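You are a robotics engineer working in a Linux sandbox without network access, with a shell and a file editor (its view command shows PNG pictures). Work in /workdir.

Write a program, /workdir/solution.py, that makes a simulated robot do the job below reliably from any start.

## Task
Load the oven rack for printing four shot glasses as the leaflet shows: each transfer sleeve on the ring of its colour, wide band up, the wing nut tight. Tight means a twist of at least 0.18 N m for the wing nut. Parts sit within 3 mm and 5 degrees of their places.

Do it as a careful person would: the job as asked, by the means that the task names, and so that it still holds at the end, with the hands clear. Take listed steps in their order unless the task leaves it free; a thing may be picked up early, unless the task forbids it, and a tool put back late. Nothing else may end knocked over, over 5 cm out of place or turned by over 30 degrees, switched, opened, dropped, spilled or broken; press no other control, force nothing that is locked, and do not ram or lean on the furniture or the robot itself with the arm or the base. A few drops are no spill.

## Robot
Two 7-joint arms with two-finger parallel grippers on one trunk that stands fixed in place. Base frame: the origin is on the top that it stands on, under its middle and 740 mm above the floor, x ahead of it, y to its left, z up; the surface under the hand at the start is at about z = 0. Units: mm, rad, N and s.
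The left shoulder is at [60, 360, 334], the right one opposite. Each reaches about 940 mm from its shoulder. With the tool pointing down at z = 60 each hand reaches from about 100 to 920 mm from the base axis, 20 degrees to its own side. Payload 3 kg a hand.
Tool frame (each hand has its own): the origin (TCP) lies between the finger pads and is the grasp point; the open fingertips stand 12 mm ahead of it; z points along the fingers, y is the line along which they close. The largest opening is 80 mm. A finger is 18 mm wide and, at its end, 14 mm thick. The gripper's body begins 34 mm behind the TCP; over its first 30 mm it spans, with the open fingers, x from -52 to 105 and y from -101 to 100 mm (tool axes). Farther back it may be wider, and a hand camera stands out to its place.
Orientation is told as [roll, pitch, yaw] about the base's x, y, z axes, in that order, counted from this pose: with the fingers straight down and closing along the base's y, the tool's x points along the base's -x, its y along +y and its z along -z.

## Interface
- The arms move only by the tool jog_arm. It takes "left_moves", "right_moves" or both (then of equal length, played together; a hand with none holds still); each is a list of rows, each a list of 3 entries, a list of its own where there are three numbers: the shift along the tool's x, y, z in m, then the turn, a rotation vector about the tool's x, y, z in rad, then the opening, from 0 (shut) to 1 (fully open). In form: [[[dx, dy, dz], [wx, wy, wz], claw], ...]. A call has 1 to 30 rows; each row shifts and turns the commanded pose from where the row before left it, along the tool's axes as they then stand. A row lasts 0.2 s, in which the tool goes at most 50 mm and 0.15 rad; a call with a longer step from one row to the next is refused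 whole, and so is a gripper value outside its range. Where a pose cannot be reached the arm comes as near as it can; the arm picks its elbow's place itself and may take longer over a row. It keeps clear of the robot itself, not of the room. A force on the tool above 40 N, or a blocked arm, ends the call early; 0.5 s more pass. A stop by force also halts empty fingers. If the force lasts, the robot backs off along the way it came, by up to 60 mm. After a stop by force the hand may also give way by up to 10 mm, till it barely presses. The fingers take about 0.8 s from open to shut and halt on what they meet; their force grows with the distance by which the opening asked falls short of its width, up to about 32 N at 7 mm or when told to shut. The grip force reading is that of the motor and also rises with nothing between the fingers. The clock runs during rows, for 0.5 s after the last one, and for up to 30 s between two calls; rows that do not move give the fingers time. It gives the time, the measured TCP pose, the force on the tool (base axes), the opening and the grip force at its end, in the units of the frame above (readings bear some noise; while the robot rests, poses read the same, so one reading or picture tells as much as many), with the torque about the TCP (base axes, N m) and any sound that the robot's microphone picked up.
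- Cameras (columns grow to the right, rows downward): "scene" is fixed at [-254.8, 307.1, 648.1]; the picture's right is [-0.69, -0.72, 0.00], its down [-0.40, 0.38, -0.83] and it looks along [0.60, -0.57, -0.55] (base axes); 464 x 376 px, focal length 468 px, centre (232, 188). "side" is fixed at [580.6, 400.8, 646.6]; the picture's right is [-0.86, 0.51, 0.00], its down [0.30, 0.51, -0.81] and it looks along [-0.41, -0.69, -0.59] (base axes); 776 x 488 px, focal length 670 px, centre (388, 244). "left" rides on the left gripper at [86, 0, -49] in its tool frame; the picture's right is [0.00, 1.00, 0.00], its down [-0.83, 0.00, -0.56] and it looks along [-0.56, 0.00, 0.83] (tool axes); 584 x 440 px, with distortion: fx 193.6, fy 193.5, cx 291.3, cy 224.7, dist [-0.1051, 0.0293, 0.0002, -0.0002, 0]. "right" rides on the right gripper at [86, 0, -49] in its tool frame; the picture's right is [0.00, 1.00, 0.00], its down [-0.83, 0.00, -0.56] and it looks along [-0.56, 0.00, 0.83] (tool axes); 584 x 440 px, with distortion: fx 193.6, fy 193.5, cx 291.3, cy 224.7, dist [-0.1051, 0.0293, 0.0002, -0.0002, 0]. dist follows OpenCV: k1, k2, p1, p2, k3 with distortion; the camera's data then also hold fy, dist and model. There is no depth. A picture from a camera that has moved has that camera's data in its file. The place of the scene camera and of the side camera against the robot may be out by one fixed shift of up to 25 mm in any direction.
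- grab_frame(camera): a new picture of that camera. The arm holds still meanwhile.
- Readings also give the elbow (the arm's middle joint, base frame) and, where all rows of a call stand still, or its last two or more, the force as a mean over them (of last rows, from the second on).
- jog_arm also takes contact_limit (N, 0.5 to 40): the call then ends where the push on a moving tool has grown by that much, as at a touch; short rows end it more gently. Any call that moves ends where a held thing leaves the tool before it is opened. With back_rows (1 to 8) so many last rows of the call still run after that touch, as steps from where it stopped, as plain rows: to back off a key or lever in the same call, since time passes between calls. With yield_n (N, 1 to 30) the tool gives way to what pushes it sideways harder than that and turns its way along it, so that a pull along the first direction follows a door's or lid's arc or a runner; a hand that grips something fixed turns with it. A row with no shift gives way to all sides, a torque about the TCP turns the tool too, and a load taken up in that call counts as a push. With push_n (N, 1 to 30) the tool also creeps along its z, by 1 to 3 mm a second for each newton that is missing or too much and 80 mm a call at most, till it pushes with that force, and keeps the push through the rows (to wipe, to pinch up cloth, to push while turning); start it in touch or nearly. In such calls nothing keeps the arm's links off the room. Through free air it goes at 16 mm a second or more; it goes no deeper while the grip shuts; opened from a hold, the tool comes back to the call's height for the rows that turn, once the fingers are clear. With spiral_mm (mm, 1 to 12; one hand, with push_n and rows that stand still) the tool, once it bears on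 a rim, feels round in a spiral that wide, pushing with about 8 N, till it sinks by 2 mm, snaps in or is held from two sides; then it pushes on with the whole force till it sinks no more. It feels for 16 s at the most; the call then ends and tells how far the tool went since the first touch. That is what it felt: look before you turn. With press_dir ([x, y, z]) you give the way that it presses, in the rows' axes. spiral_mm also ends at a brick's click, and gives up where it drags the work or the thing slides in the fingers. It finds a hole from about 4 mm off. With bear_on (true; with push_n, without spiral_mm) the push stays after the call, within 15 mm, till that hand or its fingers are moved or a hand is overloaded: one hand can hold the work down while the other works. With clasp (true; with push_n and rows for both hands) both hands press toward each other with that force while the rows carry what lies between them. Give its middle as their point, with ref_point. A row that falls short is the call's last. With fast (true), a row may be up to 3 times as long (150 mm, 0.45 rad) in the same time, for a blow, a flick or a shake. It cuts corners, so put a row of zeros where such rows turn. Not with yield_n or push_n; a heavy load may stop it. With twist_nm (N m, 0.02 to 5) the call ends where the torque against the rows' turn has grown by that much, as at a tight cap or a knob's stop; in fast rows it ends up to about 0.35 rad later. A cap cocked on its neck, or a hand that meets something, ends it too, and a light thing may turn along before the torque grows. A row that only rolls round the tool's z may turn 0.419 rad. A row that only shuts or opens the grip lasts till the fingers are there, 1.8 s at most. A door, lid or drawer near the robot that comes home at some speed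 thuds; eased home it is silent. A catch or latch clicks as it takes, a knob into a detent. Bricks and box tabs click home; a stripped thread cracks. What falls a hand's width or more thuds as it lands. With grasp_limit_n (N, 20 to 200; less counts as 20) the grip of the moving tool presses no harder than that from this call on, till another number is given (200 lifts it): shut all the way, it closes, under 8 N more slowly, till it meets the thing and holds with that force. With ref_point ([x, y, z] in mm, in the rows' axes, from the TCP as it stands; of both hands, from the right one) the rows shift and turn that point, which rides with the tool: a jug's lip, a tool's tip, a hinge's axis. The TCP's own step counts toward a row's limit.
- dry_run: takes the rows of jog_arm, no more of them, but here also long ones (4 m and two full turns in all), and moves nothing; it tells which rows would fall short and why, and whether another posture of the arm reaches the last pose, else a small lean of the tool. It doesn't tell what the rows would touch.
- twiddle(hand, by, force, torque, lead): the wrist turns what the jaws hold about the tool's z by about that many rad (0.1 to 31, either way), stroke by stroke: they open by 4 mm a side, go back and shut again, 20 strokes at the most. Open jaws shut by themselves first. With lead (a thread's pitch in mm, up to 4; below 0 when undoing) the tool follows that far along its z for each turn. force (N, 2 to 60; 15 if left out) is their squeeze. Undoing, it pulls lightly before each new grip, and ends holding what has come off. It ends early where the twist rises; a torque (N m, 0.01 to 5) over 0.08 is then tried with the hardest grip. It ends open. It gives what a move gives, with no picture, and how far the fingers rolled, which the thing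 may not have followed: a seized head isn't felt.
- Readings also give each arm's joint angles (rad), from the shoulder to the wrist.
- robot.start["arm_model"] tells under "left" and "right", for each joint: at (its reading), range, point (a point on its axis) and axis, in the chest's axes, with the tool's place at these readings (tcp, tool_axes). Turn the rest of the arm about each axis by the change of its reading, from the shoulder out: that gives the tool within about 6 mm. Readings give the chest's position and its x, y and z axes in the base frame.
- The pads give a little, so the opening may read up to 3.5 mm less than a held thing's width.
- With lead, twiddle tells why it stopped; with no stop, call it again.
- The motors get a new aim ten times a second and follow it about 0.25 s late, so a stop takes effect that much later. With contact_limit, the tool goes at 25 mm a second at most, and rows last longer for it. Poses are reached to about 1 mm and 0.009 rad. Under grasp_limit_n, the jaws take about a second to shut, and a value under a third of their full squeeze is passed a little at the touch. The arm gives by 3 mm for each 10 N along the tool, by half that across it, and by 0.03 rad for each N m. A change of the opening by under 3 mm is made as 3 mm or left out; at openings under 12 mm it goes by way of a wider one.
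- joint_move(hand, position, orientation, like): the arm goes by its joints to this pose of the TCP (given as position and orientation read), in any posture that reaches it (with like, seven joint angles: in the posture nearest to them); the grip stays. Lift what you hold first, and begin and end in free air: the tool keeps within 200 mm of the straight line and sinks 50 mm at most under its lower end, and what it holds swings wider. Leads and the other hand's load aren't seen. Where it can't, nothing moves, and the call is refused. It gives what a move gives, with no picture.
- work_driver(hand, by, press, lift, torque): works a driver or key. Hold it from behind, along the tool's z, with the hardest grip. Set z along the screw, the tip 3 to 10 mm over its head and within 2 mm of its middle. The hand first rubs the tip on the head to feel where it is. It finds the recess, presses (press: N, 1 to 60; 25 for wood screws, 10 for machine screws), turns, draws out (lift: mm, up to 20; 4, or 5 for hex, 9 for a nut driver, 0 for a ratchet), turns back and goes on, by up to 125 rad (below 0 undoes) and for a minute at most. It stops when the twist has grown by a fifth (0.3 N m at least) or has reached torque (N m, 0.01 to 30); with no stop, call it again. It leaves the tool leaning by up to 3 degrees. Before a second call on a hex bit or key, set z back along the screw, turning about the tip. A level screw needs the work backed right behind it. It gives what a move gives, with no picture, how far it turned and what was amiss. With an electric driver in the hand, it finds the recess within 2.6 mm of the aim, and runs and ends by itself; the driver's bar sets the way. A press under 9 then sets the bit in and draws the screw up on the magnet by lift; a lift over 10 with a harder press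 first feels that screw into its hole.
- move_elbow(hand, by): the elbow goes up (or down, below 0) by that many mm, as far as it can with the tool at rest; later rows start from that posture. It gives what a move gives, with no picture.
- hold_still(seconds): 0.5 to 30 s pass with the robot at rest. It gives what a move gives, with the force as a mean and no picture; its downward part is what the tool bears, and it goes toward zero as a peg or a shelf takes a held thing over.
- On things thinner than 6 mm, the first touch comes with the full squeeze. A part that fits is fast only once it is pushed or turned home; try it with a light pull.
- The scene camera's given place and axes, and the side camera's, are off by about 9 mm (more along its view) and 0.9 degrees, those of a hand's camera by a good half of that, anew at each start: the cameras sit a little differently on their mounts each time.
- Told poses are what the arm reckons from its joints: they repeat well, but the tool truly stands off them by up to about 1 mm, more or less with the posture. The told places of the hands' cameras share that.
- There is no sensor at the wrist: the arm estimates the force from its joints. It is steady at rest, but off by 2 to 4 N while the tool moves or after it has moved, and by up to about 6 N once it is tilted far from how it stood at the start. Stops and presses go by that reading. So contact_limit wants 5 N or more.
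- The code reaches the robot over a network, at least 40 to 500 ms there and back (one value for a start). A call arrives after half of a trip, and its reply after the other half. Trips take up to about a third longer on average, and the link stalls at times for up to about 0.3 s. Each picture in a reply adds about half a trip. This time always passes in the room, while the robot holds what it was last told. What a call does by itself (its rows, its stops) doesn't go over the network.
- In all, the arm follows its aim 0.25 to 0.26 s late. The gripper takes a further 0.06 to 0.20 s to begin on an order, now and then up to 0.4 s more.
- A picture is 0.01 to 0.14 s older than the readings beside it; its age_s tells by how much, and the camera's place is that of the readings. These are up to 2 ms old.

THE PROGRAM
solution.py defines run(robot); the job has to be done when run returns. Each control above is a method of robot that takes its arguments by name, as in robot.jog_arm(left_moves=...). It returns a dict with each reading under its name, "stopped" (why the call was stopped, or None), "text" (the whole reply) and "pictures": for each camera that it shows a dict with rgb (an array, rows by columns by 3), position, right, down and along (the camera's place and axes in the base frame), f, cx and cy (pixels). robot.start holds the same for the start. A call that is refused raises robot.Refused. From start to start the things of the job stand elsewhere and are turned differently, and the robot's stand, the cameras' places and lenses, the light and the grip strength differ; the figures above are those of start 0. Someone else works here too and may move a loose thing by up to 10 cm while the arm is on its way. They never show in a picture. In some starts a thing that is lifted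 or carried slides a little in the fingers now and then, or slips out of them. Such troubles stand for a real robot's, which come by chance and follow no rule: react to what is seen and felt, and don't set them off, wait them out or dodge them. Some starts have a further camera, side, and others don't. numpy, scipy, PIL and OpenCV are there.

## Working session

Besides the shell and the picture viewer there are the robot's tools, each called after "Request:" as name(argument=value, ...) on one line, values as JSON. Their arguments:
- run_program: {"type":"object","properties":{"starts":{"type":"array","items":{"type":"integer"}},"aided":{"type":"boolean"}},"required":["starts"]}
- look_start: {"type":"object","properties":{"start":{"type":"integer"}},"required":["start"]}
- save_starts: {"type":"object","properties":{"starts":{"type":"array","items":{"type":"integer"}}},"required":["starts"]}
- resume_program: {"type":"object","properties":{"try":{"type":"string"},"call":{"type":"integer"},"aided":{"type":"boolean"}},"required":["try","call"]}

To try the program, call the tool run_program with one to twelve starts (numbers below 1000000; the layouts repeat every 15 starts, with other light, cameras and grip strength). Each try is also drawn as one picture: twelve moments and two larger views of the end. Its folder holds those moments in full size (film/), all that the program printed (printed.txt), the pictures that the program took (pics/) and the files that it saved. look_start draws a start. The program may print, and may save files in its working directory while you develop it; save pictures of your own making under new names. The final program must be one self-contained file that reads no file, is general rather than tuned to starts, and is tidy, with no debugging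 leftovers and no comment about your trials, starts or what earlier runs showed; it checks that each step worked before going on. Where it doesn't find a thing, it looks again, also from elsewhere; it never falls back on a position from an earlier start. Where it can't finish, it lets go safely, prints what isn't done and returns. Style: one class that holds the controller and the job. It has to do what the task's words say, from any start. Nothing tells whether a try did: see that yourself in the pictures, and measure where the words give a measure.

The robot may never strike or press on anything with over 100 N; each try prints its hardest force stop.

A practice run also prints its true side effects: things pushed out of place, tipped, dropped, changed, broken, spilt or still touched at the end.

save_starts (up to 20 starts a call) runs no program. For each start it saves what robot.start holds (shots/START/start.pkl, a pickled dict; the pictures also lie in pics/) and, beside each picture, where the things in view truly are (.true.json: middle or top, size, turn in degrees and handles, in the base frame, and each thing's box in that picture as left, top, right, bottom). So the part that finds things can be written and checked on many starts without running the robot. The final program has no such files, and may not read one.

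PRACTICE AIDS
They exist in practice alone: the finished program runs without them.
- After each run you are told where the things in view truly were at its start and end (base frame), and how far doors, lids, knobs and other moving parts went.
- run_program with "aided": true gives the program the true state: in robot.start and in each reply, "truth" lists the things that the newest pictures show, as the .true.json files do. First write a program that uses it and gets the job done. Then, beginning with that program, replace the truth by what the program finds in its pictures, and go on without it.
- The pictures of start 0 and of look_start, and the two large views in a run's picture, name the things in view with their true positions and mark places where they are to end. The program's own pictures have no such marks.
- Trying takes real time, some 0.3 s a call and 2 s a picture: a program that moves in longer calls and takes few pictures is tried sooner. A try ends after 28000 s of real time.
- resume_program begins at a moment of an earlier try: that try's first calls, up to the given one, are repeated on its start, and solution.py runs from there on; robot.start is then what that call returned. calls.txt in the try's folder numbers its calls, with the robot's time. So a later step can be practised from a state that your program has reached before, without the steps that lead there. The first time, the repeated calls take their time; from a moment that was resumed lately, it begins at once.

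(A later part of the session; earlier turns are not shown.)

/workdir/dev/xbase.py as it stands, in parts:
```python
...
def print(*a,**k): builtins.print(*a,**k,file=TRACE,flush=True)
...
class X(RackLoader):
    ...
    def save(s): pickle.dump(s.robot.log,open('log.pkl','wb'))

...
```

```bash
cd /workdir; cat > /tmp/ends2.py <<'E'
import numpy as np
# rack(x,y,yaw); glasses; sleeves orange,pink,green,blue; wraps; cross(x,y,yaw); nut
D={
230:((282,-382,-92),[(324,-427),(326,-340),(237,-424),(241,-337)],[(240,-337),(236,-423),(323,-426),(326,-341)],[(323,-425),(326,-342),(237,-423),(240,-337)],(281,-382,-3),(282,-382)),
231:((277,-397,-85),[(324,-436),(316,-350),(237,-444),(231,-358)],[(232,-358),(237,-445),(323,-435),(315,-349)],[(323,-435),(237,-446),(315,-348),(231,-358)],(277,-396,6),(277,-397)),
232:((272,-292,-81),[(308,-243),(320,-327),(222,-255),(235,-341)],[(223,-256),(235,-341),(320,-328),(309,-242)],[(308,-243),(320,-329),(235,-341),(223,-255)],(272,-291,99),(272,-292)),
233:((273,-368,-93),[(319,-327),(313,-413),(228,-408),(232,-323)],[(232,-323),(228,-409),(313,-413),(319,-326)],[(313,-412),(319,-326),(232,-323),(228,-409)],(273,-369,-3),(273,-368)),
234:((264,-369,-90),[(307,-412),(307,-326),(221,-411),(221,-325)],[(221,-325),(220,-412),(306,-411),(307,-325)],[(306,-411),(306,-325),(220,-412),(221,-324)],(264,-369,0),(264,-369)),
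235:((281,-381,-92),[(322,-426),(326,-340),(236,-422),(241,-336)],[(240,-336),(237,-422),(322,-426),(326,-340)],[(323,-425),(326,-340),(237,-422),(240,-336)],(282,-381,-2),(281,-381)),
236:((293,-384,-89),[(337,-426),(336,-341),(251,-428),(250,-342)],[(249,-341),(250,-428),(336,-426),(336,-341)],[(336,-425),(335,-341),(250,-429),(249,-340)],(293,-383,1),(293,-384)),
237:((284,-390,-93),[(324,-436),(328,-349),(243,-344),(239,-430)],[(244,-344),(238,-431),(324,-435),(328,-350)],[(323,-434),(329,-350),(238,-431),(243,-343)],(283,-390,-93),(284,-390)),
238:((276,-383,-90),[(319,-426),(320,-340),(233,-425),(233,-339)],[(233,-339),(232,-425),(319,-426),(321,-339)],[(319,-425),(320,-339),(232,-425),(233,-339)],(276,-383,-1),(276,-383)),
239:((285,-390,-87),[(330,-431),(325,-345),(244,-436),(239,-350)],[(240,-349),(243,-435),(329,-430),(324,-345)],[(329,-430),(325,-346),(244,-436),(240,-349)],(285,-390,3),(285,-390)),
240:((254,-265,-90),[(297,-222),(296,-309),(210,-309),(211,-222)],[(211,-222),(211,-308),(297,-309),(298,-223)],[(298,-223),(297,-309),(211,-223),(210,-308)],(255,-265,0),(254,-265)),
241:((292,-394,-91),[(334,-438),(335,-352),(248,-437),(249,-351)],[(250,-351),(248,-437),(334,-438),(334,-352)],[(334,-438),(247,-437),(333,-352),(250,-350)],(292,-394,-1),(292,-394))}
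for s,(r,g,sl,w,c,n) in D.items():
    a=np.radians(r[2]+90); R=np.array([[np.cos(a),-np.sin(a)],[np.sin(a),np.cos(a)]])
    P=np.array([(-43,43),(-43,-43),(43,-43),(43,43)])@R.T+r[:2]
    near=lambda L:np.linalg.norm(np.array(L)[:,None]-P,axis=2).min(0).max()
    print(s,'glass %.1f sleeve %.1f wrap %.1f cross %.1f/%d deg nut %.1f'%(near(g),np.linalg.norm(np.array(sl)-P,axis=1).max(),near(w),np.hypot(c[0]-r[0],c[1]-r[1]),abs((c[2]-r[2]+45)%90-45),np.hypot(n[0]-r[0],n[1]-r[1])))
E
python /tmp/ends2.py; cat /tmp/s.py; ls runs/071_start230/film; ls runs/071_start230/pics | tail -8
```

```text
230 glass 0.7 sleeve 1.6 wrap 1.5 cross 1.0/1 deg nut 0.0
231 glass 1.0 sleeve 1.8 wrap 2.6 cross 1.0/1 deg nut 0.0
232 glass 1.5 sleeve 1.5 wrap 1.7 cross 1.0/0 deg nut 0.0
233 glass 0.9 sleeve 1.5 wrap 1.5 cross 1.0/0 deg nut 0.0
234 glass 1.0 sleeve 1.4 wrap 2.0 cross 0.0/0 deg nut 0.0
235 glass 1.6 sleeve 0.7 wrap 0.7 cross 1.0/0 deg nut 0.0
236 glass 1.1 sleeve 1.1 wrap 1.8 cross 1.0/0 deg nut 0.0
237 glass 1.2 sleeve 1.4 wrap 2.1 cross 1.0/0 deg nut 0.0
238 glass 1.0 sleeve 2.2 wrap 1.4 cross 0.0/1 deg nut 0.0
239 glass 1.1 sleeve 1.7 wrap 1.4 cross 0.0/0 deg nut 0.0
240 glass 1.4 sleeve 1.4 wrap 1.4 cross 1.0/0 deg nut 0.0
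241 glass 1.1 sleeve 1.8 wrap 2.8 cross 0.0/0 deg nut 0.0
import glob,json,numpy as np
from PIL import Image,ImageDraw
tiles=[]
for d in sorted(glob.glob('/workdir/runs/068_start*')):
    fs=sorted(glob.glob(d+'/pics/*_right.json'))[1:]; z=np.array([json.load(open(f))['position'][2] for f in fs])>400
    st=[k for k in range(len(z)-2) if z[k:k+3].all() and (k==0 or not z[k-1])]
    print(d[-3:],len(fs),[fs[k].split('/')[-1][:3] for k in st])
    for k in st[1:]:
        im=Image.open(fs[k+1].replace('.json','.png')).convert('RGB').crop((110,20,510,300)).resize((600,420),Image.LANCZOS).point(lambda v:min(255,v*1.4))
        ImageDraw.Draw(im).text((4,4),d[-3:]+' '+fs[k].split('/')[-1][:3],fill='yellow'); tiles.append(np.array(im))
while len(tiles)%3: tiles.append(0*tiles[0])
Image.fromarray(np.vstack([np.hstack(tiles[k:k+3]) for k in range(0,len(tiles),3)])).save('/tmp/v.png')
00_0s.png
01_25s.png
02_89s.png
03_117s.png
04_165s.png
05_206s.png
06_289s.png
07_363s.png
08_501s.png
09_619s.png
10_820s.png
11_866s.png
493_left.json
493_left.png
577_left.json
577_left.png
579_left.json
579_left.png
581_left.json
581_left.png
```

```bash
cd /workdir; sed -i 's/068_start/071_start/' /tmp/s.py; python /tmp/s.py; python - <<'E'
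import glob,json,numpy as np
from PIL import Image,ImageDraw
tiles=[]
for d in sorted(glob.glob('/workdir/runs/071_start*')):
    f=sorted(glob.glob(d+'/pics/*_left.png'))[-1]
    im=Image.open(f).convert('RGB').crop((192,170,392,370)).resize((400,400),Image.LANCZOS).point(lambda v:min(255,v*1.3))
    ImageDraw.Draw(im).text((4,4),d[-3:],fill='yellow'); tiles.append(np.array(im))
Image.fromarray(np.vstack([np.hstack(tiles[k:k+4]) for k in range(0,12,4)])).save('/tmp/w.png')
E
```

```text
230 126 ['007']
231 151 ['007', '367']
232 146 ['007', '212']
233 130 ['007']
234 127 ['007']
235 142 ['007', '399']
236 124 ['007']
237 123 ['007']
238 141 ['007', '094']
239 121 ['007']
240 138 ['007', '208']
241 139 ['007', '390']
```

View /tmp/v.png

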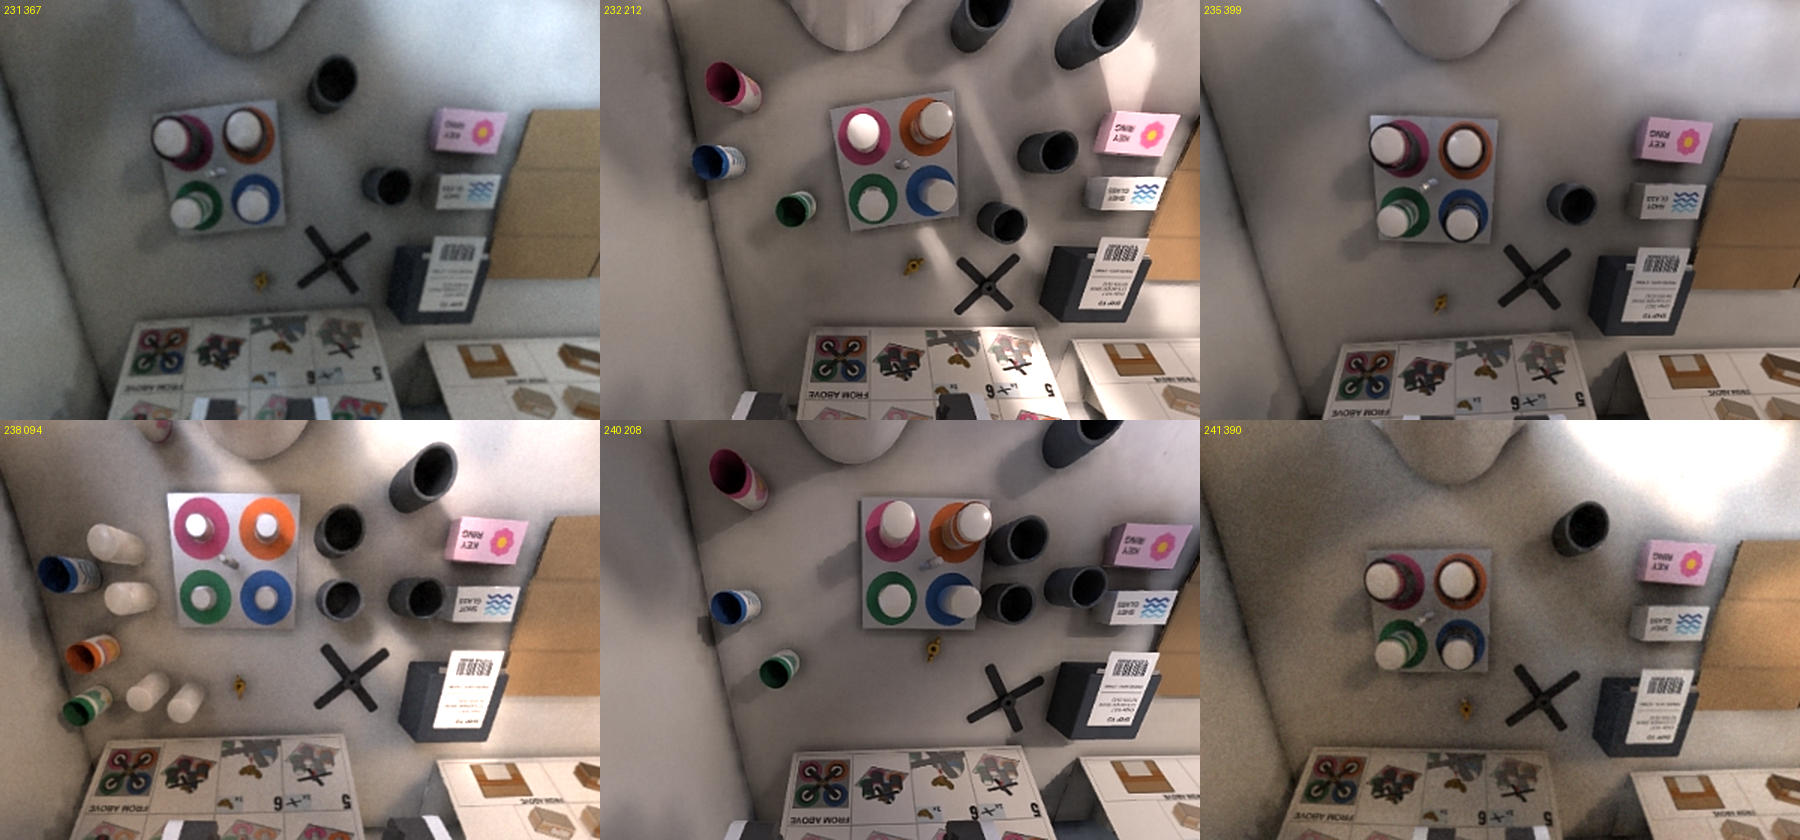

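View /tmp/w.png

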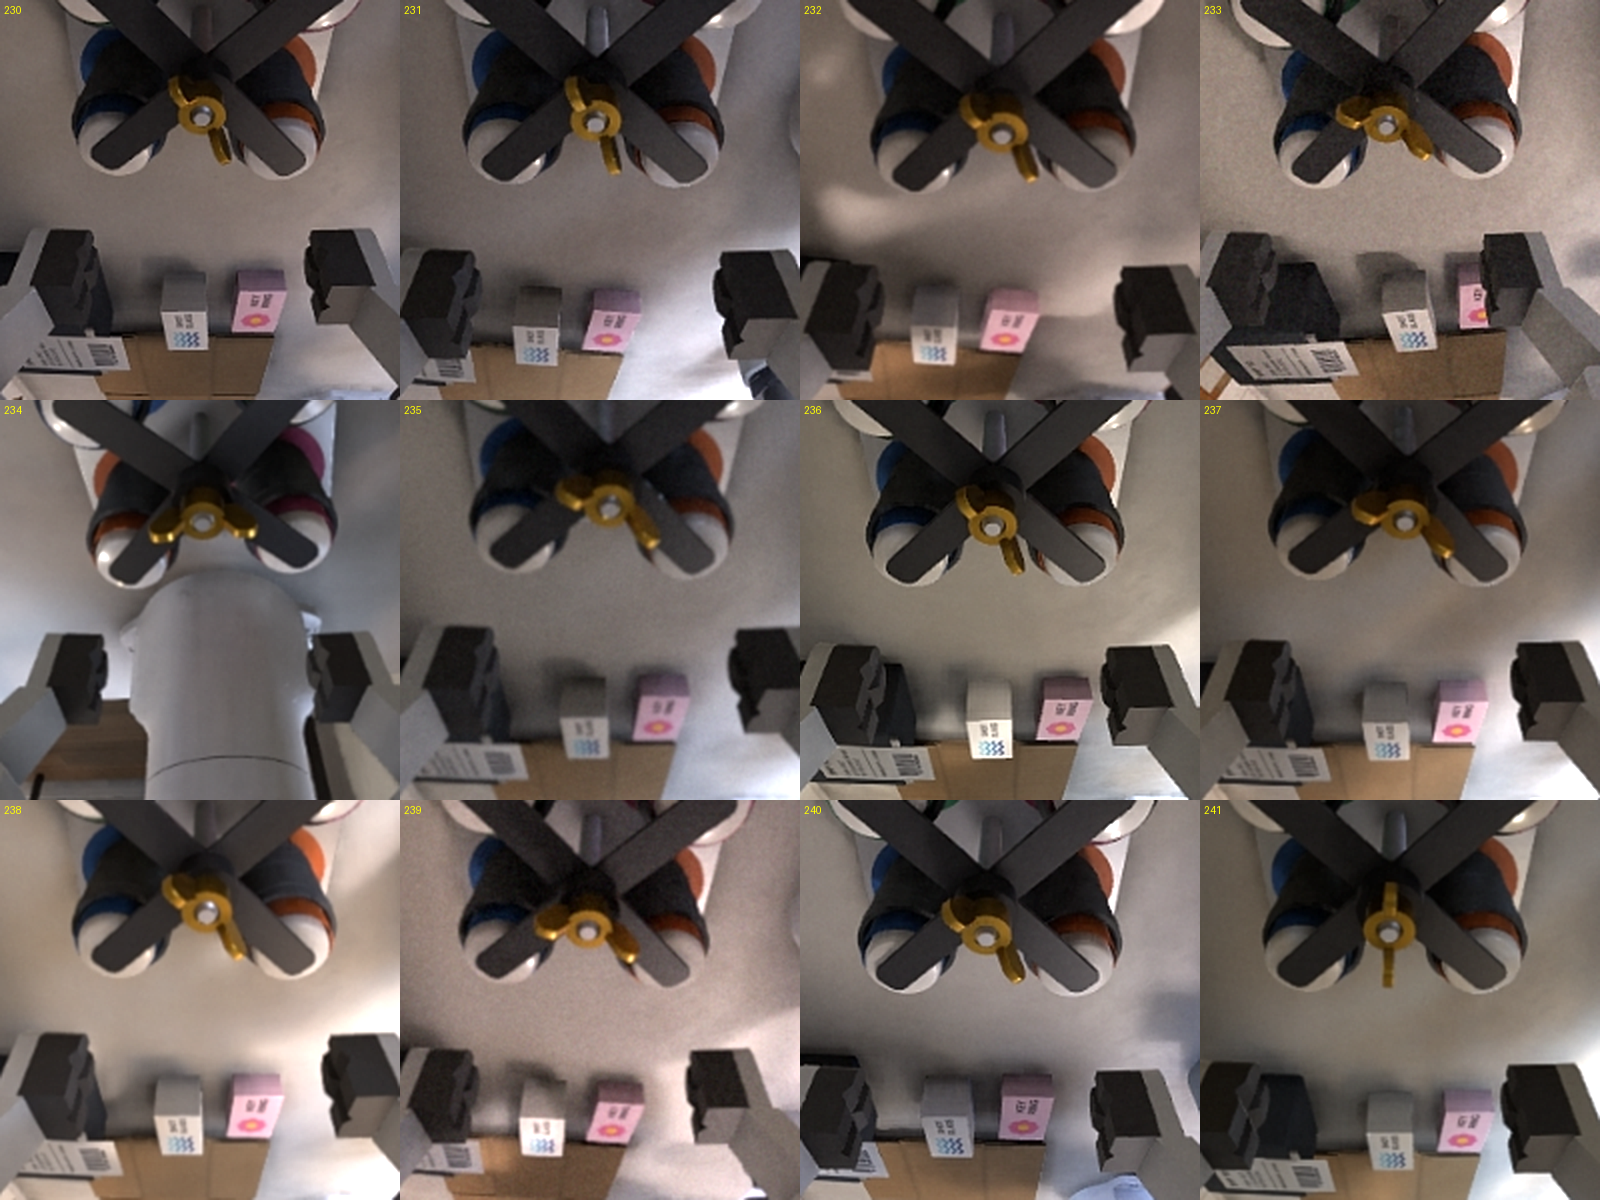

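Request:
run_program(starts=[242,243,244,245,246,247,248,249,250,251,252,253])

```text
start 242: the program ran to its end; ended at 970 s after 581 calls; force stops 0; side effects: none; picture: runs/072_start242/film.png
truly, at the start (base frame, mm): oven rack middle [239.0, -287.0, 59.0], turned -90.0 degrees; white shot glass middle [177.0, -420.0, 40.0], turned -105.0 degrees; sunrise transfer sleeve middle [303.0, -422.0, 37.0], turned -103.0 degrees; silicone wrap middle [237.0, -137.0, 32.0], turned -86.0 degrees; white shot glass middle [381.0, -329.0, 40.0], turned -99.0 degrees; flower transfer sleeve middle [218.0, -494.0, 37.0], turned -66.0 degrees; silicone wrap middle [101.0, -93.0, 32.0], turned -77.0 degrees; white shot glass middle [460.0, -367.0, 40.0], turned -110.0 degrees; mountain transfer sleeve middle [429.0, -486.0, 37.0], turned -58.0 degrees; silicone wrap middle [314.0, -138.0, 32.0], turned -77.0 degrees; white shot glass middle [371.0, -405.0, 40.0], turned -124.0 degrees; wave transfer sleeve middle [314.0, -494.0, 37.0], turned -20.0 degrees; silicone wrap middle [235.0, -46.0, 32.0], turned -90.0 degrees; hold-down cross middle [431.0, -116.0, 8.0], turned -93.0 degrees; wing nut middle [445.0, -304.0, 11.0], turned -2.0 degrees; leaflet middle [608.0, -246.0, 139.0], turned -92.0 degrees
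truly, at the end (base frame, mm): oven rack middle [272.0, -267.0, 59.0], turned -93.0 degrees; white shot glass middle [317.0, -226.0, 48.0], turned -17.0 degrees; sunrise transfer sleeve middle [231.0, -223.0, 45.0], turned -92.0 degrees; silicone wrap middle [313.0, -311.0, 40.0], turned -113.0 degrees; white shot glass middle [231.0, -223.0, 48.0], turned -5.0 degrees; flower transfer sleeve middle [227.0, -309.0, 45.0], turned -135.0 degrees; silicone wrap middle [316.0, -226.0, 40.0], turned 20.0 degrees; white shot glass middle [227.0, -309.0, 48.0], turned 83.0 degrees; mountain transfer sleeve middle [313.0, -312.0, 45.0], turned -128.0 degrees; silicone wrap middle [231.0, -223.0, 40.0], turned -50.0 degrees; white shot glass middle [314.0, -313.0, 48.0], turned -149.0 degrees; wave transfer sleeve middle [316.0, -226.0, 45.0], turned -30.0 degrees; silicone wrap middle [227.0, -308.0, 40.0], turned -142.0 degrees; hold-down cross middle [272.0, -267.0, 96.0], turned -3.0 degrees; wing nut middle [272.0, -267.0, 115.0], turned 172.0 degrees
The rack is loaded and the wing nut is tight.

start 243: the program ran to its end; ended at 880 s after 617 calls; force stops 0; side effects: none; picture: runs/072_start243/film.png
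truly, at the start (base frame, mm): oven rack middle [261.0, -397.0, 59.0], turned -90.0 degrees; white shot glass middle [131.0, -512.0, 40.0], turned -127.0 degrees; sunrise transfer sleeve middle [359.0, -591.0, 37.0], turned -79.0 degrees; silicone wrap middle [229.0, -237.0, 32.0], turned -90.0 degrees; white shot glass middle [383.0, -430.0, 40.0], turned -91.0 degrees; flower transfer sleeve middle [209.0, -601.0, 37.0], turned -93.0 degrees; silicone wrap middle [117.0, -171.0, 32.0], turned -60.0 degrees; white shot glass middle [466.0, -409.0, 40.0], turned -71.0 degrees; mountain transfer sleeve middle [452.0, -551.0, 37.0], turned -60.0 degrees; silicone wrap middle [317.0, -263.0, 32.0], turned -82.0 degrees; white shot glass middle [450.0, -477.0, 40.0], turned -73.0 degrees; wave transfer sleeve middle [277.0, -615.0, 37.0], turned -49.0 degrees; silicone wrap middle [287.0, -151.0, 32.0], turned -73.0 degrees; hold-down cross middle [435.0, -229.0, 8.0], turned -83.0 degrees; wing nut middle [451.0, -331.0, 11.0], turned -10.0 degrees; shipping label middle [412.0, -65.0, 75.0], turned -90.0 degrees
truly, at the end (base frame, mm): oven rack middle [281.0, -381.0, 59.0], turned -86.0 degrees; white shot glass middle [326.0, -420.0, 48.0], turned -107.0 degrees; sunrise transfer sleeve middle [235.0, -340.0, 45.0], turned -56.0 degrees; silicone wrap middle [320.0, -334.0, 40.0], turned -128.0 degrees; white shot glass middle [320.0, -335.0, 48.0], turned -57.0 degrees; flower transfer sleeve middle [242.0, -426.0, 45.0], turned -168.0 degrees; silicone wrap middle [325.0, -420.0, 40.0], turned -176.0 degrees; white shot glass middle [235.0, -341.0, 48.0], turned -172.0 degrees; mountain transfer sleeve middle [325.0, -420.0, 45.0], turned -162.0 degrees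; silicone wrap middle [242.0, -427.0, 40.0], turned -139.0 degrees; white shot glass middle [241.0, -426.0, 48.0], turned 135.0 degrees; wave transfer sleeve middle [320.0, -334.0, 45.0], turned -127.0 degrees; silicone wrap middle [235.0, -340.0, 40.0], turned -142.0 degrees; hold-down cross middle [280.0, -381.0, 96.0], turned 4.0 degrees; wing nut middle [281.0, -381.0, 115.0], turned 133.0 degrees
The rack is loaded and the wing nut is tight.

start 244: the program ran to its end; ended at 943 s after 570 calls; force stops 0; side effects: none; picture: runs/072_start244/film.png
truly, at the start (base frame, mm): oven rack middle [269.0, -400.0, 59.0], turned -92.0 degrees; white shot glass middle [128.0, -497.0, 40.0], turned -79.0 degrees; sunrise transfer sleeve middle [359.0, -607.0, 37.0], turned -94.0 degrees; silicone wrap middle [179.0, -263.0, 32.0], turned -100.0 degrees; white shot glass middle [286.0, -529.0, 40.0], turned -88.0 degrees; flower transfer sleeve middle [182.0, -627.0, 37.0], turned -102.0 degrees; silicone wrap middle [157.0, -143.0, 32.0], turned -91.0 degrees; white shot glass middle [407.0, -419.0, 40.0], turned -115.0 degrees; mountain transfer sleeve middle [449.0, -632.0, 37.0], turned -52.0 degrees; silicone wrap middle [277.0, -240.0, 32.0], turned -84.0 degrees; white shot glass middle [423.0, -515.0, 40.0], turned -64.0 degrees; wave transfer sleeve middle [347.0, -531.0, 37.0], turned -15.0 degrees; silicone wrap middle [268.0, -150.0, 32.0], turned -83.0 degrees; hold-down cross middle [422.0, -206.0, 8.0], turned -87.0 degrees; wing nut middle [445.0, -322.0, 11.0], turned -28.0 degrees; shipping label middle [412.0, -65.0, 75.0], turned -90.0 degrees
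truly, at the end (base frame, mm): oven rack middle [285.0, -395.0, 59.0], turned -92.0 degrees; white shot glass middle [325.0, -440.0, 48.0], turned -91.0 degrees; sunrise transfer sleeve middle [244.0, -350.0, 45.0], turned -112.0 degrees; silicone wrap middle [324.0, -440.0, 40.0], turned -134.0 degrees; white shot glass middle [329.0, -353.0, 48.0], turned -151.0 degrees; flower transfer sleeve middle [240.0, -436.0, 45.0], turned 144.0 degrees; silicone wrap middle [329.0, -352.0, 40.0], turned -163.0 degrees; white shot glass middle [240.0, -435.0, 48.0], turned 123.0 degrees; mountain transfer sleeve middle [325.0, -440.0, 45.0], turned 169.0 degrees; silicone wrap middle [240.0, -437.0, 40.0], turned -159.0 degrees; white shot glass middle [244.0, -350.0, 48.0], turned -149.0 degrees; wave transfer sleeve middle [329.0, -352.0, 45.0], turned -19.0 degrees; silicone wrap middle [244.0, -349.0, 40.0], turned 167.0 degrees; hold-down cross middle [284.0, -395.0, 96.0], turned -2.0 degrees; wing nut middle [285.0, -395.0, 115.0], turned 86.0 degrees
The rack is loaded and the wing nut is tight.

start 245: the program ran to its end; ended at 1043 s after 652 calls; force stops 0; side effects: none; picture: runs/072_start245/film.png
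truly, at the start (base frame, mm): oven rack middle [245.0, -390.0, 59.0], turned -93.0 degrees; white shot glass middle [208.0, -525.0, 40.0], turned -97.0 degrees; sunrise transfer sleeve middle [363.0, -638.0, 37.0], turned -83.0 degrees; silicone wrap middle [220.0, -243.0, 32.0], turned -114.0 degrees; white shot glass middle [290.0, -532.0, 40.0], turned -94.0 degrees; flower transfer sleeve middle [171.0, -632.0, 37.0], turned -51.0 degrees; silicone wrap middle [169.0, -147.0, 32.0], turned -106.0 degrees; white shot glass middle [403.0, -463.0, 40.0], turned -78.0 degrees; mountain transfer sleeve middle [448.0, -568.0, 37.0], turned -65.0 degrees; silicone wrap middle [313.0, -253.0, 32.0], turned -97.0 degrees; white shot glass middle [377.0, -529.0, 40.0], turned -105.0 degrees; wave transfer sleeve middle [279.0, -599.0, 37.0], turned -47.0 degrees; silicone wrap middle [298.0, -154.0, 32.0], turned -82.0 degrees; hold-down cross middle [425.0, -210.0, 8.0], turned -84.0 degrees; wing nut middle [459.0, -346.0, 11.0], turned -53.0 degrees; shipping label middle [412.0, -65.0, 75.0], turned -90.0 degrees
truly, at the end (base frame, mm): oven rack middle [283.0, -383.0, 59.0], turned -93.0 degrees; white shot glass middle [324.0, -427.0, 48.0], turned -115.0 degrees; sunrise transfer sleeve middle [242.0, -337.0, 45.0], turned -101.0 degrees; silicone wrap middle [323.0, -427.0, 40.0], turned -138.0 degrees; white shot glass middle [328.0, -343.0, 48.0], turned -149.0 degrees; flower transfer sleeve middle [239.0, -424.0, 45.0], turned 157.0 degrees; silicone wrap middle [327.0, -343.0, 40.0], turned -130.0 degrees; white shot glass middle [238.0, -424.0, 48.0], turned 152.0 degrees; mountain transfer sleeve middle [323.0, -427.0, 45.0], turned 113.0 degrees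; silicone wrap middle [239.0, -425.0, 40.0], turned -139.0 degrees; white shot glass middle [242.0, -338.0, 48.0], turned -93.0 degrees; wave transfer sleeve middle [327.0, -343.0, 45.0], turned -87.0 degrees; silicone wrap middle [242.0, -338.0, 40.0], turned -167.0 degrees; hold-down cross middle [283.0, -383.0, 96.0], turned -3.0 degrees; wing nut middle [283.0, -383.0, 115.0], turned 109.0 degrees
The rack is loaded and the wing nut is tight.

start 246: the program ran to its end; ended at 996 s after 677 calls; force stops 0; side effects: none; picture: runs/072_start246/film.png
truly, at the start (base frame, mm): oven rack middle [237.0, -397.0, 59.0], turned -85.0 degrees; white shot glass middle [224.0, -534.0, 40.0], turned -97.0 degrees; sunrise transfer sleeve middle [365.0, -624.0, 37.0], turned -108.0 degrees; silicone wrap middle [176.0, -252.0, 32.0], turned -97.0 degrees; white shot glass middle [294.0, -531.0, 40.0], turned -83.0 degrees; flower transfer sleeve middle [156.0, -561.0, 37.0], turned -49.0 degrees; silicone wrap middle [234.0, -159.0, 32.0], turned -95.0 degrees; white shot glass middle [403.0, -406.0, 40.0], turned -85.0 degrees; mountain transfer sleeve middle [450.0, -617.0, 37.0], turned -38.0 degrees; silicone wrap middle [266.0, -240.0, 32.0], turned -107.0 degrees; white shot glass middle [394.0, -498.0, 40.0], turned -88.0 degrees; wave transfer sleeve middle [260.0, -609.0, 37.0], turned -50.0 degrees; silicone wrap middle [305.0, -165.0, 32.0], turned -90.0 degrees; hold-down cross middle [414.0, -226.0, 8.0], turned -96.0 degrees; wing nut middle [445.0, -345.0, 11.0], turned -17.0 degrees; shipping label middle [412.0, -65.0, 75.0], turned -90.0 degrees
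truly, at the end (base frame, mm): oven rack middle [277.0, -398.0, 59.0], turned -85.0 degrees; white shot glass middle [323.0, -437.0, 48.0], turned -123.0 degrees; sunrise transfer sleeve middle [231.0, -360.0, 45.0], turned -135.0 degrees; silicone wrap middle [324.0, -436.0, 40.0], turned -140.0 degrees; white shot glass middle [317.0, -352.0, 48.0], turned -95.0 degrees; flower transfer sleeve middle [238.0, -443.0, 45.0], turned -93.0 degrees; silicone wrap middle [238.0, -443.0, 40.0], turned -146.0 degrees; white shot glass middle [238.0, -444.0, 48.0], turned 174.0 degrees; mountain transfer sleeve middle [323.0, -437.0, 45.0], turned -91.0 degrees; silicone wrap middle [316.0, -351.0, 40.0], turned -115.0 degrees; white shot glass middle [231.0, -359.0, 48.0], turned -91.0 degrees; wave transfer sleeve middle [317.0, -352.0, 45.0], turned -121.0 degrees; silicone wrap middle [231.0, -360.0, 40.0], turned -53.0 degrees; hold-down cross middle [277.0, -397.0, 96.0], turned 5.0 degrees; wing nut middle [277.0, -398.0, 115.0], turned 129.0 degrees
truly, parts that move: brown carton back top flap turns from 90 (shut) to 0 (open) degrees: 0 at the start, 0 to 0 on the way, 0 at the end
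The rack is loaded and the wing nut is tight.

start 247: the program ran to its end; ended at 1067 s after 666 calls; force stops 0; side effects: none; picture: runs/072_start247/film.png
truly, at the start (base frame, mm): oven rack middle [255.0, -291.0, 59.0], turned -81.0 degrees; white shot glass middle [211.0, -423.0, 40.0], turned -88.0 degrees; sunrise transfer sleeve middle [434.0, -406.0, 37.0], turned -114.0 degrees; silicone wrap middle [104.0, -204.0, 32.0], turned -76.0 degrees; white shot glass middle [290.0, -426.0, 40.0], turned -90.0 degrees; flower transfer sleeve middle [181.0, -501.0, 37.0], turned -49.0 degrees; silicone wrap middle [118.0, -63.0, 32.0], turned -85.0 degrees; white shot glass middle [441.0, -341.0, 40.0], turned -79.0 degrees; mountain transfer sleeve middle [371.0, -494.0, 37.0], turned -80.0 degrees; silicone wrap middle [346.0, -138.0, 32.0], turned -78.0 degrees; white shot glass middle [509.0, -333.0, 40.0], turned -90.0 degrees; wave transfer sleeve middle [265.0, -536.0, 37.0], turned -31.0 degrees; silicone wrap middle [250.0, -89.0, 32.0], turned -108.0 degrees; hold-down cross middle [461.0, -130.0, 8.0], turned -85.0 degrees; wing nut middle [424.0, -261.0, 11.0], turned -49.0 degrees; leaflet middle [628.0, -232.0, 139.0], turned -90.0 degrees
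truly, at the end (base frame, mm): oven rack middle [271.0, -291.0, 59.0], turned -81.0 degrees; white shot glass middle [307.0, -242.0, 48.0], turned -5.0 degrees; sunrise transfer sleeve middle [222.0, -254.0, 45.0], turned -106.0 degrees; silicone wrap middle [309.0, -243.0, 40.0], turned -100.0 degrees; white shot glass middle [320.0, -327.0, 48.0], turned -56.0 degrees; flower transfer sleeve middle [237.0, -341.0, 45.0], turned -115.0 degrees; silicone wrap middle [320.0, -327.0, 40.0], turned -24.0 degrees; white shot glass middle [236.0, -340.0, 48.0], turned 19.0 degrees; mountain transfer sleeve middle [321.0, -327.0, 45.0], turned -131.0 degrees; silicone wrap middle [236.0, -340.0, 40.0], turned 161.0 degrees; white shot glass middle [222.0, -254.0, 48.0], turned -144.0 degrees; wave transfer sleeve middle [308.0, -242.0, 45.0], turned -108.0 degrees; silicone wrap middle [221.0, -253.0, 40.0], turned -61.0 degrees; hold-down cross middle [271.0, -291.0, 96.0], turned 9.0 degrees; wing nut middle [271.0, -291.0, 115.0], turned -30.0 degrees
The rack is loaded and the wing nut is tight.

start 248: the program ran to its end; ended at 945 s after 550 calls; force stops 0; side effects: none; picture: runs/072_start248/film.png
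truly, at the start (base frame, mm): oven rack middle [238.0, -386.0, 59.0], turned -93.0 degrees; white shot glass middle [198.0, -528.0, 40.0], turned -104.0 degrees; sunrise transfer sleeve middle [295.0, -527.0, 37.0], turned -104.0 degrees; silicone wrap middle [226.0, -246.0, 32.0], turned -90.0 degrees; white shot glass middle [395.0, -438.0, 40.0], turned -116.0 degrees; flower transfer sleeve middle [134.0, -516.0, 37.0], turned -87.0 degrees; silicone wrap middle [157.0, -185.0, 32.0], turned -89.0 degrees; white shot glass middle [475.0, -437.0, 40.0], turned -97.0 degrees; mountain transfer sleeve middle [501.0, -580.0, 37.0], turned -60.0 degrees; silicone wrap middle [306.0, -248.0, 32.0], turned -88.0 degrees; white shot glass middle [421.0, -504.0, 40.0], turned -109.0 degrees; wave transfer sleeve middle [330.0, -629.0, 37.0], turned -44.0 degrees; silicone wrap middle [259.0, -149.0, 32.0], turned -111.0 degrees; hold-down cross middle [437.0, -218.0, 8.0], turned -89.0 degrees; wing nut middle [412.0, -336.0, 11.0], turned -12.0 degrees; shipping label middle [412.0, -65.0, 75.0], turned -90.0 degrees
truly, at the end (base frame, mm): oven rack middle [274.0, -371.0, 59.0], turned -93.0 degrees; white shot glass middle [315.0, -416.0, 48.0], turned -129.0 degrees; sunrise transfer sleeve middle [234.0, -327.0, 45.0], turned -57.0 degrees; silicone wrap middle [319.0, -330.0, 40.0], turned -114.0 degrees; white shot glass middle [320.0, -331.0, 48.0], turned -96.0 degrees; flower transfer sleeve middle [230.0, -413.0, 45.0], turned -111.0 degrees; silicone wrap middle [315.0, -415.0, 40.0], turned -115.0 degrees; white shot glass middle [233.0, -326.0, 48.0], turned 163.0 degrees; mountain transfer sleeve middle [315.0, -416.0, 45.0], turned 134.0 degrees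; silicone wrap middle [230.0, -413.0, 40.0], turned -113.0 degrees; white shot glass middle [229.0, -413.0, 48.0], turned -141.0 degrees; wave transfer sleeve middle [320.0, -330.0, 45.0], turned -105.0 degrees; silicone wrap middle [233.0, -327.0, 40.0], turned 180.0 degrees; hold-down cross middle [275.0, -371.0, 96.0], turned -3.0 degrees; wing nut middle [274.0, -371.0, 115.0], turned -42.0 degrees
The rack is loaded and the wing nut is tight.

start 249: the program ran to its end; ended at 699 s after 537 calls; force stops 0; side effects: none; picture: runs/072_start249/film.png
truly, at the start (base frame, mm): oven rack middle [247.0, -384.0, 59.0], turned -92.0 degrees; white shot glass middle [227.0, -507.0, 40.0], turned -86.0 degrees; sunrise transfer sleeve middle [362.0, -554.0, 37.0], turned -94.0 degrees; silicone wrap middle [226.0, -247.0, 32.0], turned -96.0 degrees; white shot glass middle [299.0, -519.0, 40.0], turned -87.0 degrees; flower transfer sleeve middle [182.0, -594.0, 37.0], turned -54.0 degrees; silicone wrap middle [222.0, -173.0, 32.0], turned -90.0 degrees; white shot glass middle [404.0, -435.0, 40.0], turned -102.0 degrees; mountain transfer sleeve middle [407.0, -626.0, 37.0], turned -72.0 degrees; silicone wrap middle [302.0, -238.0, 32.0], turned -92.0 degrees; white shot glass middle [429.0, -518.0, 40.0], turned -113.0 degrees; wave transfer sleeve middle [265.0, -606.0, 37.0], turned -48.0 degrees; silicone wrap middle [311.0, -141.0, 32.0], turned -87.0 degrees; hold-down cross middle [413.0, -201.0, 8.0], turned -87.0 degrees; wing nut middle [377.0, -328.0, 11.0], turned -32.0 degrees; leaflet middle [604.0, -386.0, 139.0], turned -86.0 degrees
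truly, at the end (base frame, mm): oven rack middle [264.0, -366.0, 59.0], turned -91.0 degrees; white shot glass middle [306.0, -410.0, 48.0], turned -109.0 degrees; sunrise transfer sleeve middle [221.0, -322.0, 45.0], turned -109.0 degrees; silicone wrap middle [305.0, -408.0, 40.0], turned -134.0 degrees; white shot glass middle [306.0, -324.0, 48.0], turned -132.0 degrees; flower transfer sleeve middle [220.0, -409.0, 45.0], turned -127.0 degrees; silicone wrap middle [305.0, -325.0, 40.0], turned -150.0 degrees; white shot glass middle [220.0, -409.0, 48.0], turned 145.0 degrees; mountain transfer sleeve middle [306.0, -409.0, 45.0], turned -139.0 degrees; silicone wrap middle [220.0, -409.0, 40.0], turned -113.0 degrees; white shot glass middle [221.0, -323.0, 48.0], turned -135.0 degrees; wave transfer sleeve middle [306.0, -324.0, 45.0], turned -102.0 degrees; silicone wrap middle [221.0, -323.0, 40.0], turned -23.0 degrees; hold-down cross middle [264.0, -366.0, 96.0], turned -1.0 degrees; wing nut middle [264.0, -366.0, 115.0], turned -79.0 degrees
The rack is loaded and the wing nut is tight.

start 250: the program ran to its end; ended at 811 s after 604 calls; force stops 0; side effects: none; picture: runs/072_start250/film.png
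truly, at the start (base frame, mm): oven rack middle [257.0, -394.0, 59.0], turned -92.0 degrees; white shot glass middle [206.0, -523.0, 40.0], turned -79.0 degrees; sunrise transfer sleeve middle [365.0, -625.0, 37.0], turned -85.0 degrees; silicone wrap middle [221.0, -237.0, 32.0], turned -89.0 degrees; white shot glass middle [291.0, -518.0, 40.0], turned -91.0 degrees; flower transfer sleeve middle [149.0, -621.0, 37.0], turned -77.0 degrees; silicone wrap middle [134.0, -159.0, 32.0], turned -119.0 degrees; white shot glass middle [419.0, -455.0, 40.0], turned -86.0 degrees; mountain transfer sleeve middle [454.0, -584.0, 37.0], turned -35.0 degrees; silicone wrap middle [291.0, -247.0, 32.0], turned -89.0 degrees; white shot glass middle [431.0, -514.0, 40.0], turned -92.0 degrees; wave transfer sleeve middle [278.0, -574.0, 37.0], turned -2.0 degrees; silicone wrap middle [306.0, -158.0, 32.0], turned -79.0 degrees; hold-down cross middle [429.0, -227.0, 8.0], turned -93.0 degrees; wing nut middle [468.0, -380.0, 11.0], turned -31.0 degrees; shipping label middle [412.0, -65.0, 75.0], turned -90.0 degrees
truly, at the end (base frame, mm): oven rack middle [281.0, -382.0, 59.0], turned -92.0 degrees; white shot glass middle [323.0, -427.0, 48.0], turned -111.0 degrees; sunrise transfer sleeve middle [240.0, -337.0, 45.0], turned -103.0 degrees; silicone wrap middle [322.0, -427.0, 40.0], turned -137.0 degrees; white shot glass middle [326.0, -341.0, 48.0], turned -153.0 degrees; flower transfer sleeve middle [237.0, -423.0, 45.0], turned 139.0 degrees; silicone wrap middle [325.0, -342.0, 40.0], turned 158.0 degrees; white shot glass middle [236.0, -422.0, 48.0], turned 165.0 degrees; mountain transfer sleeve middle [322.0, -427.0, 45.0], turned -96.0 degrees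; silicone wrap middle [237.0, -423.0, 40.0], turned -153.0 degrees; white shot glass middle [240.0, -337.0, 48.0], turned -20.0 degrees; wave transfer sleeve middle [326.0, -341.0, 45.0], turned -13.0 degrees; silicone wrap middle [240.0, -337.0, 40.0], turned -157.0 degrees; hold-down cross middle [281.0, -382.0, 96.0], turned -2.0 degrees; wing nut middle [281.0, -382.0, 115.0], turned 87.0 degrees
truly, parts that move: brown carton back wall turns from 90 (shut) to 0 (open) degrees: 178 at the start, 178 to 178 on the way, 178 at the end; brown carton back bottom flap turns from 90 (shut) to 0 (open) degrees: 0 at the start, 0 to 0 on the way, 0 at the end
The rack is loaded and the wing nut is tight.

start 251: the program ran to its end; ended at 907 s after 588 calls; force stops 0; side effects: none; picture: runs/072_start251/film.png
truly, at the start (base frame, mm): oven rack middle [293.0, -384.0, 59.0], turned -89.0 degrees; white shot glass middle [130.0, -490.0, 40.0], turned -101.0 degrees; sunrise transfer sleeve middle [366.0, -599.0, 37.0], turned -89.0 degrees; silicone wrap middle [150.0, -267.0, 32.0], turned -106.0 degrees; white shot glass middle [248.0, -513.0, 40.0], turned -80.0 degrees; flower transfer sleeve middle [100.0, -583.0, 37.0], turned -84.0 degrees; silicone wrap middle [234.0, -191.0, 32.0], turned -78.0 degrees; white shot glass middle [341.0, -525.0, 40.0], turned -89.0 degrees; mountain transfer sleeve middle [443.0, -622.0, 37.0], turned -67.0 degrees; silicone wrap middle [305.0, -248.0, 32.0], turned -90.0 degrees; white shot glass middle [430.0, -510.0, 40.0], turned -112.0 degrees; wave transfer sleeve middle [291.0, -603.0, 37.0], turned -37.0 degrees; silicone wrap middle [322.0, -174.0, 32.0], turned -85.0 degrees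; hold-down cross middle [424.0, -225.0, 8.0], turned -87.0 degrees; wing nut middle [443.0, -449.0, 11.0], turned -36.0 degrees; leaflet middle [585.0, -441.0, 139.0], turned -90.0 degrees
truly, at the end (base frame, mm): oven rack middle [293.0, -384.0, 59.0], turned -89.0 degrees; white shot glass middle [337.0, -425.0, 48.0], turned -114.0 degrees; sunrise transfer sleeve middle [250.0, -342.0, 45.0], turned -119.0 degrees; silicone wrap middle [337.0, -423.0, 40.0], turned 167.0 degrees; white shot glass middle [335.0, -340.0, 48.0], turned -86.0 degrees; flower transfer sleeve middle [251.0, -427.0, 45.0], turned -155.0 degrees; silicone wrap middle [335.0, -342.0, 40.0], turned -138.0 degrees; white shot glass middle [251.0, -427.0, 48.0], turned -140.0 degrees; mountain transfer sleeve middle [338.0, -425.0, 45.0], turned 159.0 degrees; silicone wrap middle [251.0, -428.0, 40.0], turned -158.0 degrees; white shot glass middle [249.0, -342.0, 48.0], turned -171.0 degrees; wave transfer sleeve middle [336.0, -341.0, 45.0], turned -27.0 degrees; silicone wrap middle [250.0, -341.0, 40.0], turned -25.0 degrees; hold-down cross middle [294.0, -383.0, 96.0], turned 1.0 degrees; wing nut middle [293.0, -384.0, 115.0], turned 127.0 degrees
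The rack is loaded and the wing nut is tight.

start 252: the program ran to its end; ended at 747 s after 519 calls; force stops 0; side effects: none; picture: runs/072_start252/film.png
truly, at the start (base frame, mm): oven rack middle [259.0, -403.0, 59.0], turned -93.0 degrees; white shot glass middle [228.0, -533.0, 40.0], turned -92.0 degrees; sunrise transfer sleeve middle [364.0, -609.0, 37.0], turned -84.0 degrees; silicone wrap middle [217.0, -250.0, 32.0], turned -88.0 degrees; white shot glass middle [292.0, -534.0, 40.0], turned -89.0 degrees; flower transfer sleeve middle [119.0, -576.0, 37.0], turned -43.0 degrees; silicone wrap middle [134.0, -160.0, 32.0], turned -78.0 degrees; white shot glass middle [443.0, -446.0, 40.0], turned -108.0 degrees; mountain transfer sleeve middle [457.0, -539.0, 37.0], turned -23.0 degrees; silicone wrap middle [321.0, -257.0, 32.0], turned -96.0 degrees; white shot glass middle [367.0, -528.0, 40.0], turned -90.0 degrees; wave transfer sleeve middle [288.0, -595.0, 37.0], turned 6.0 degrees; silicone wrap middle [280.0, -151.0, 32.0], turned -72.0 degrees; hold-down cross middle [429.0, -214.0, 8.0], turned -80.0 degrees; wing nut middle [429.0, -313.0, 11.0], turned -17.0 degrees; shipping label middle [412.0, -65.0, 75.0], turned -90.0 degrees
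truly, at the end (base frame, mm): oven rack middle [284.0, -392.0, 59.0], turned -94.0 degrees; white shot glass middle [323.0, -438.0, 48.0], turned -118.0 degrees; sunrise transfer sleeve middle [245.0, -346.0, 45.0], turned -103.0 degrees; silicone wrap middle [323.0, -437.0, 40.0], turned -97.0 degrees; white shot glass middle [331.0, -352.0, 48.0], turned -161.0 degrees; flower transfer sleeve middle [238.0, -432.0, 45.0], turned -143.0 degrees; silicone wrap middle [330.0, -352.0, 40.0], turned -150.0 degrees; white shot glass middle [245.0, -346.0, 48.0], turned -119.0 degrees; mountain transfer sleeve middle [323.0, -438.0, 45.0], turned -103.0 degrees; silicone wrap middle [238.0, -432.0, 40.0], turned -132.0 degrees; white shot glass middle [238.0, -431.0, 48.0], turned -169.0 degrees; wave transfer sleeve middle [330.0, -352.0, 45.0], turned 15.0 degrees; silicone wrap middle [245.0, -346.0, 40.0], turned -177.0 degrees; hold-down cross middle [284.0, -391.0, 96.0], turned -94.0 degrees; wing nut middle [284.0, -392.0, 115.0], turned -22.0 degrees
The rack is loaded and the wing nut is tight.

start 253: the program ran to its end; ended at 993 s after 597 calls; force stops 0; side effects: none; picture: runs/072_start253/film.png
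truly, at the start (base frame, mm): oven rack middle [269.0, -391.0, 59.0], turned -89.0 degrees; white shot glass middle [229.0, -532.0, 40.0], turned -96.0 degrees; sunrise transfer sleeve middle [362.0, -598.0, 37.0], turned -90.0 degrees; silicone wrap middle [219.0, -258.0, 32.0], turned -92.0 degrees; white shot glass middle [290.0, -526.0, 40.0], turned -90.0 degrees; flower transfer sleeve middle [91.0, -480.0, 37.0], turned -92.0 degrees; silicone wrap middle [161.0, -162.0, 32.0], turned -93.0 degrees; white shot glass middle [439.0, -470.0, 40.0], turned -85.0 degrees; mountain transfer sleeve middle [443.0, -629.0, 37.0], turned -59.0 degrees; silicone wrap middle [298.0, -252.0, 32.0], turned -96.0 degrees; white shot glass middle [420.0, -526.0, 40.0], turned -92.0 degrees; wave transfer sleeve middle [259.0, -604.0, 37.0], turned -54.0 degrees; silicone wrap middle [293.0, -146.0, 32.0], turned -86.0 degrees; hold-down cross middle [419.0, -216.0, 8.0], turned -94.0 degrees; wing nut middle [427.0, -393.0, 11.0], turned 2.0 degrees; shipping label middle [412.0, -65.0, 75.0], turned -90.0 degrees
truly, at the end (base frame, mm): oven rack middle [282.0, -383.0, 59.0], turned -90.0 degrees; white shot glass middle [325.0, -425.0, 48.0], turned -104.0 degrees; sunrise transfer sleeve middle [239.0, -340.0, 45.0], turned -104.0 degrees; silicone wrap middle [325.0, -425.0, 40.0], turned -98.0 degrees; white shot glass middle [324.0, -340.0, 48.0], turned -105.0 degrees; flower transfer sleeve middle [239.0, -426.0, 45.0], turned -116.0 degrees; silicone wrap middle [325.0, -341.0, 40.0], turned -133.0 degrees; white shot glass middle [239.0, -426.0, 48.0], turned 133.0 degrees; mountain transfer sleeve middle [325.0, -425.0, 45.0], turned 169.0 degrees;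 silicone wrap middle [239.0, -426.0, 40.0], turned -142.0 degrees; white shot glass middle [238.0, -340.0, 48.0], turned 112.0 degrees; wave transfer sleeve middle [324.0, -341.0, 45.0], turned -47.0 degrees; silicone wrap middle [239.0, -339.0, 40.0], turned -176.0 degrees; hold-down cross middle [282.0, -382.0, 96.0], turned 0.0 degrees; wing nut middle [282.0, -383.0, 115.0], turned -112.0 degrees
The rack is loaded and the wing nut is tight.
```

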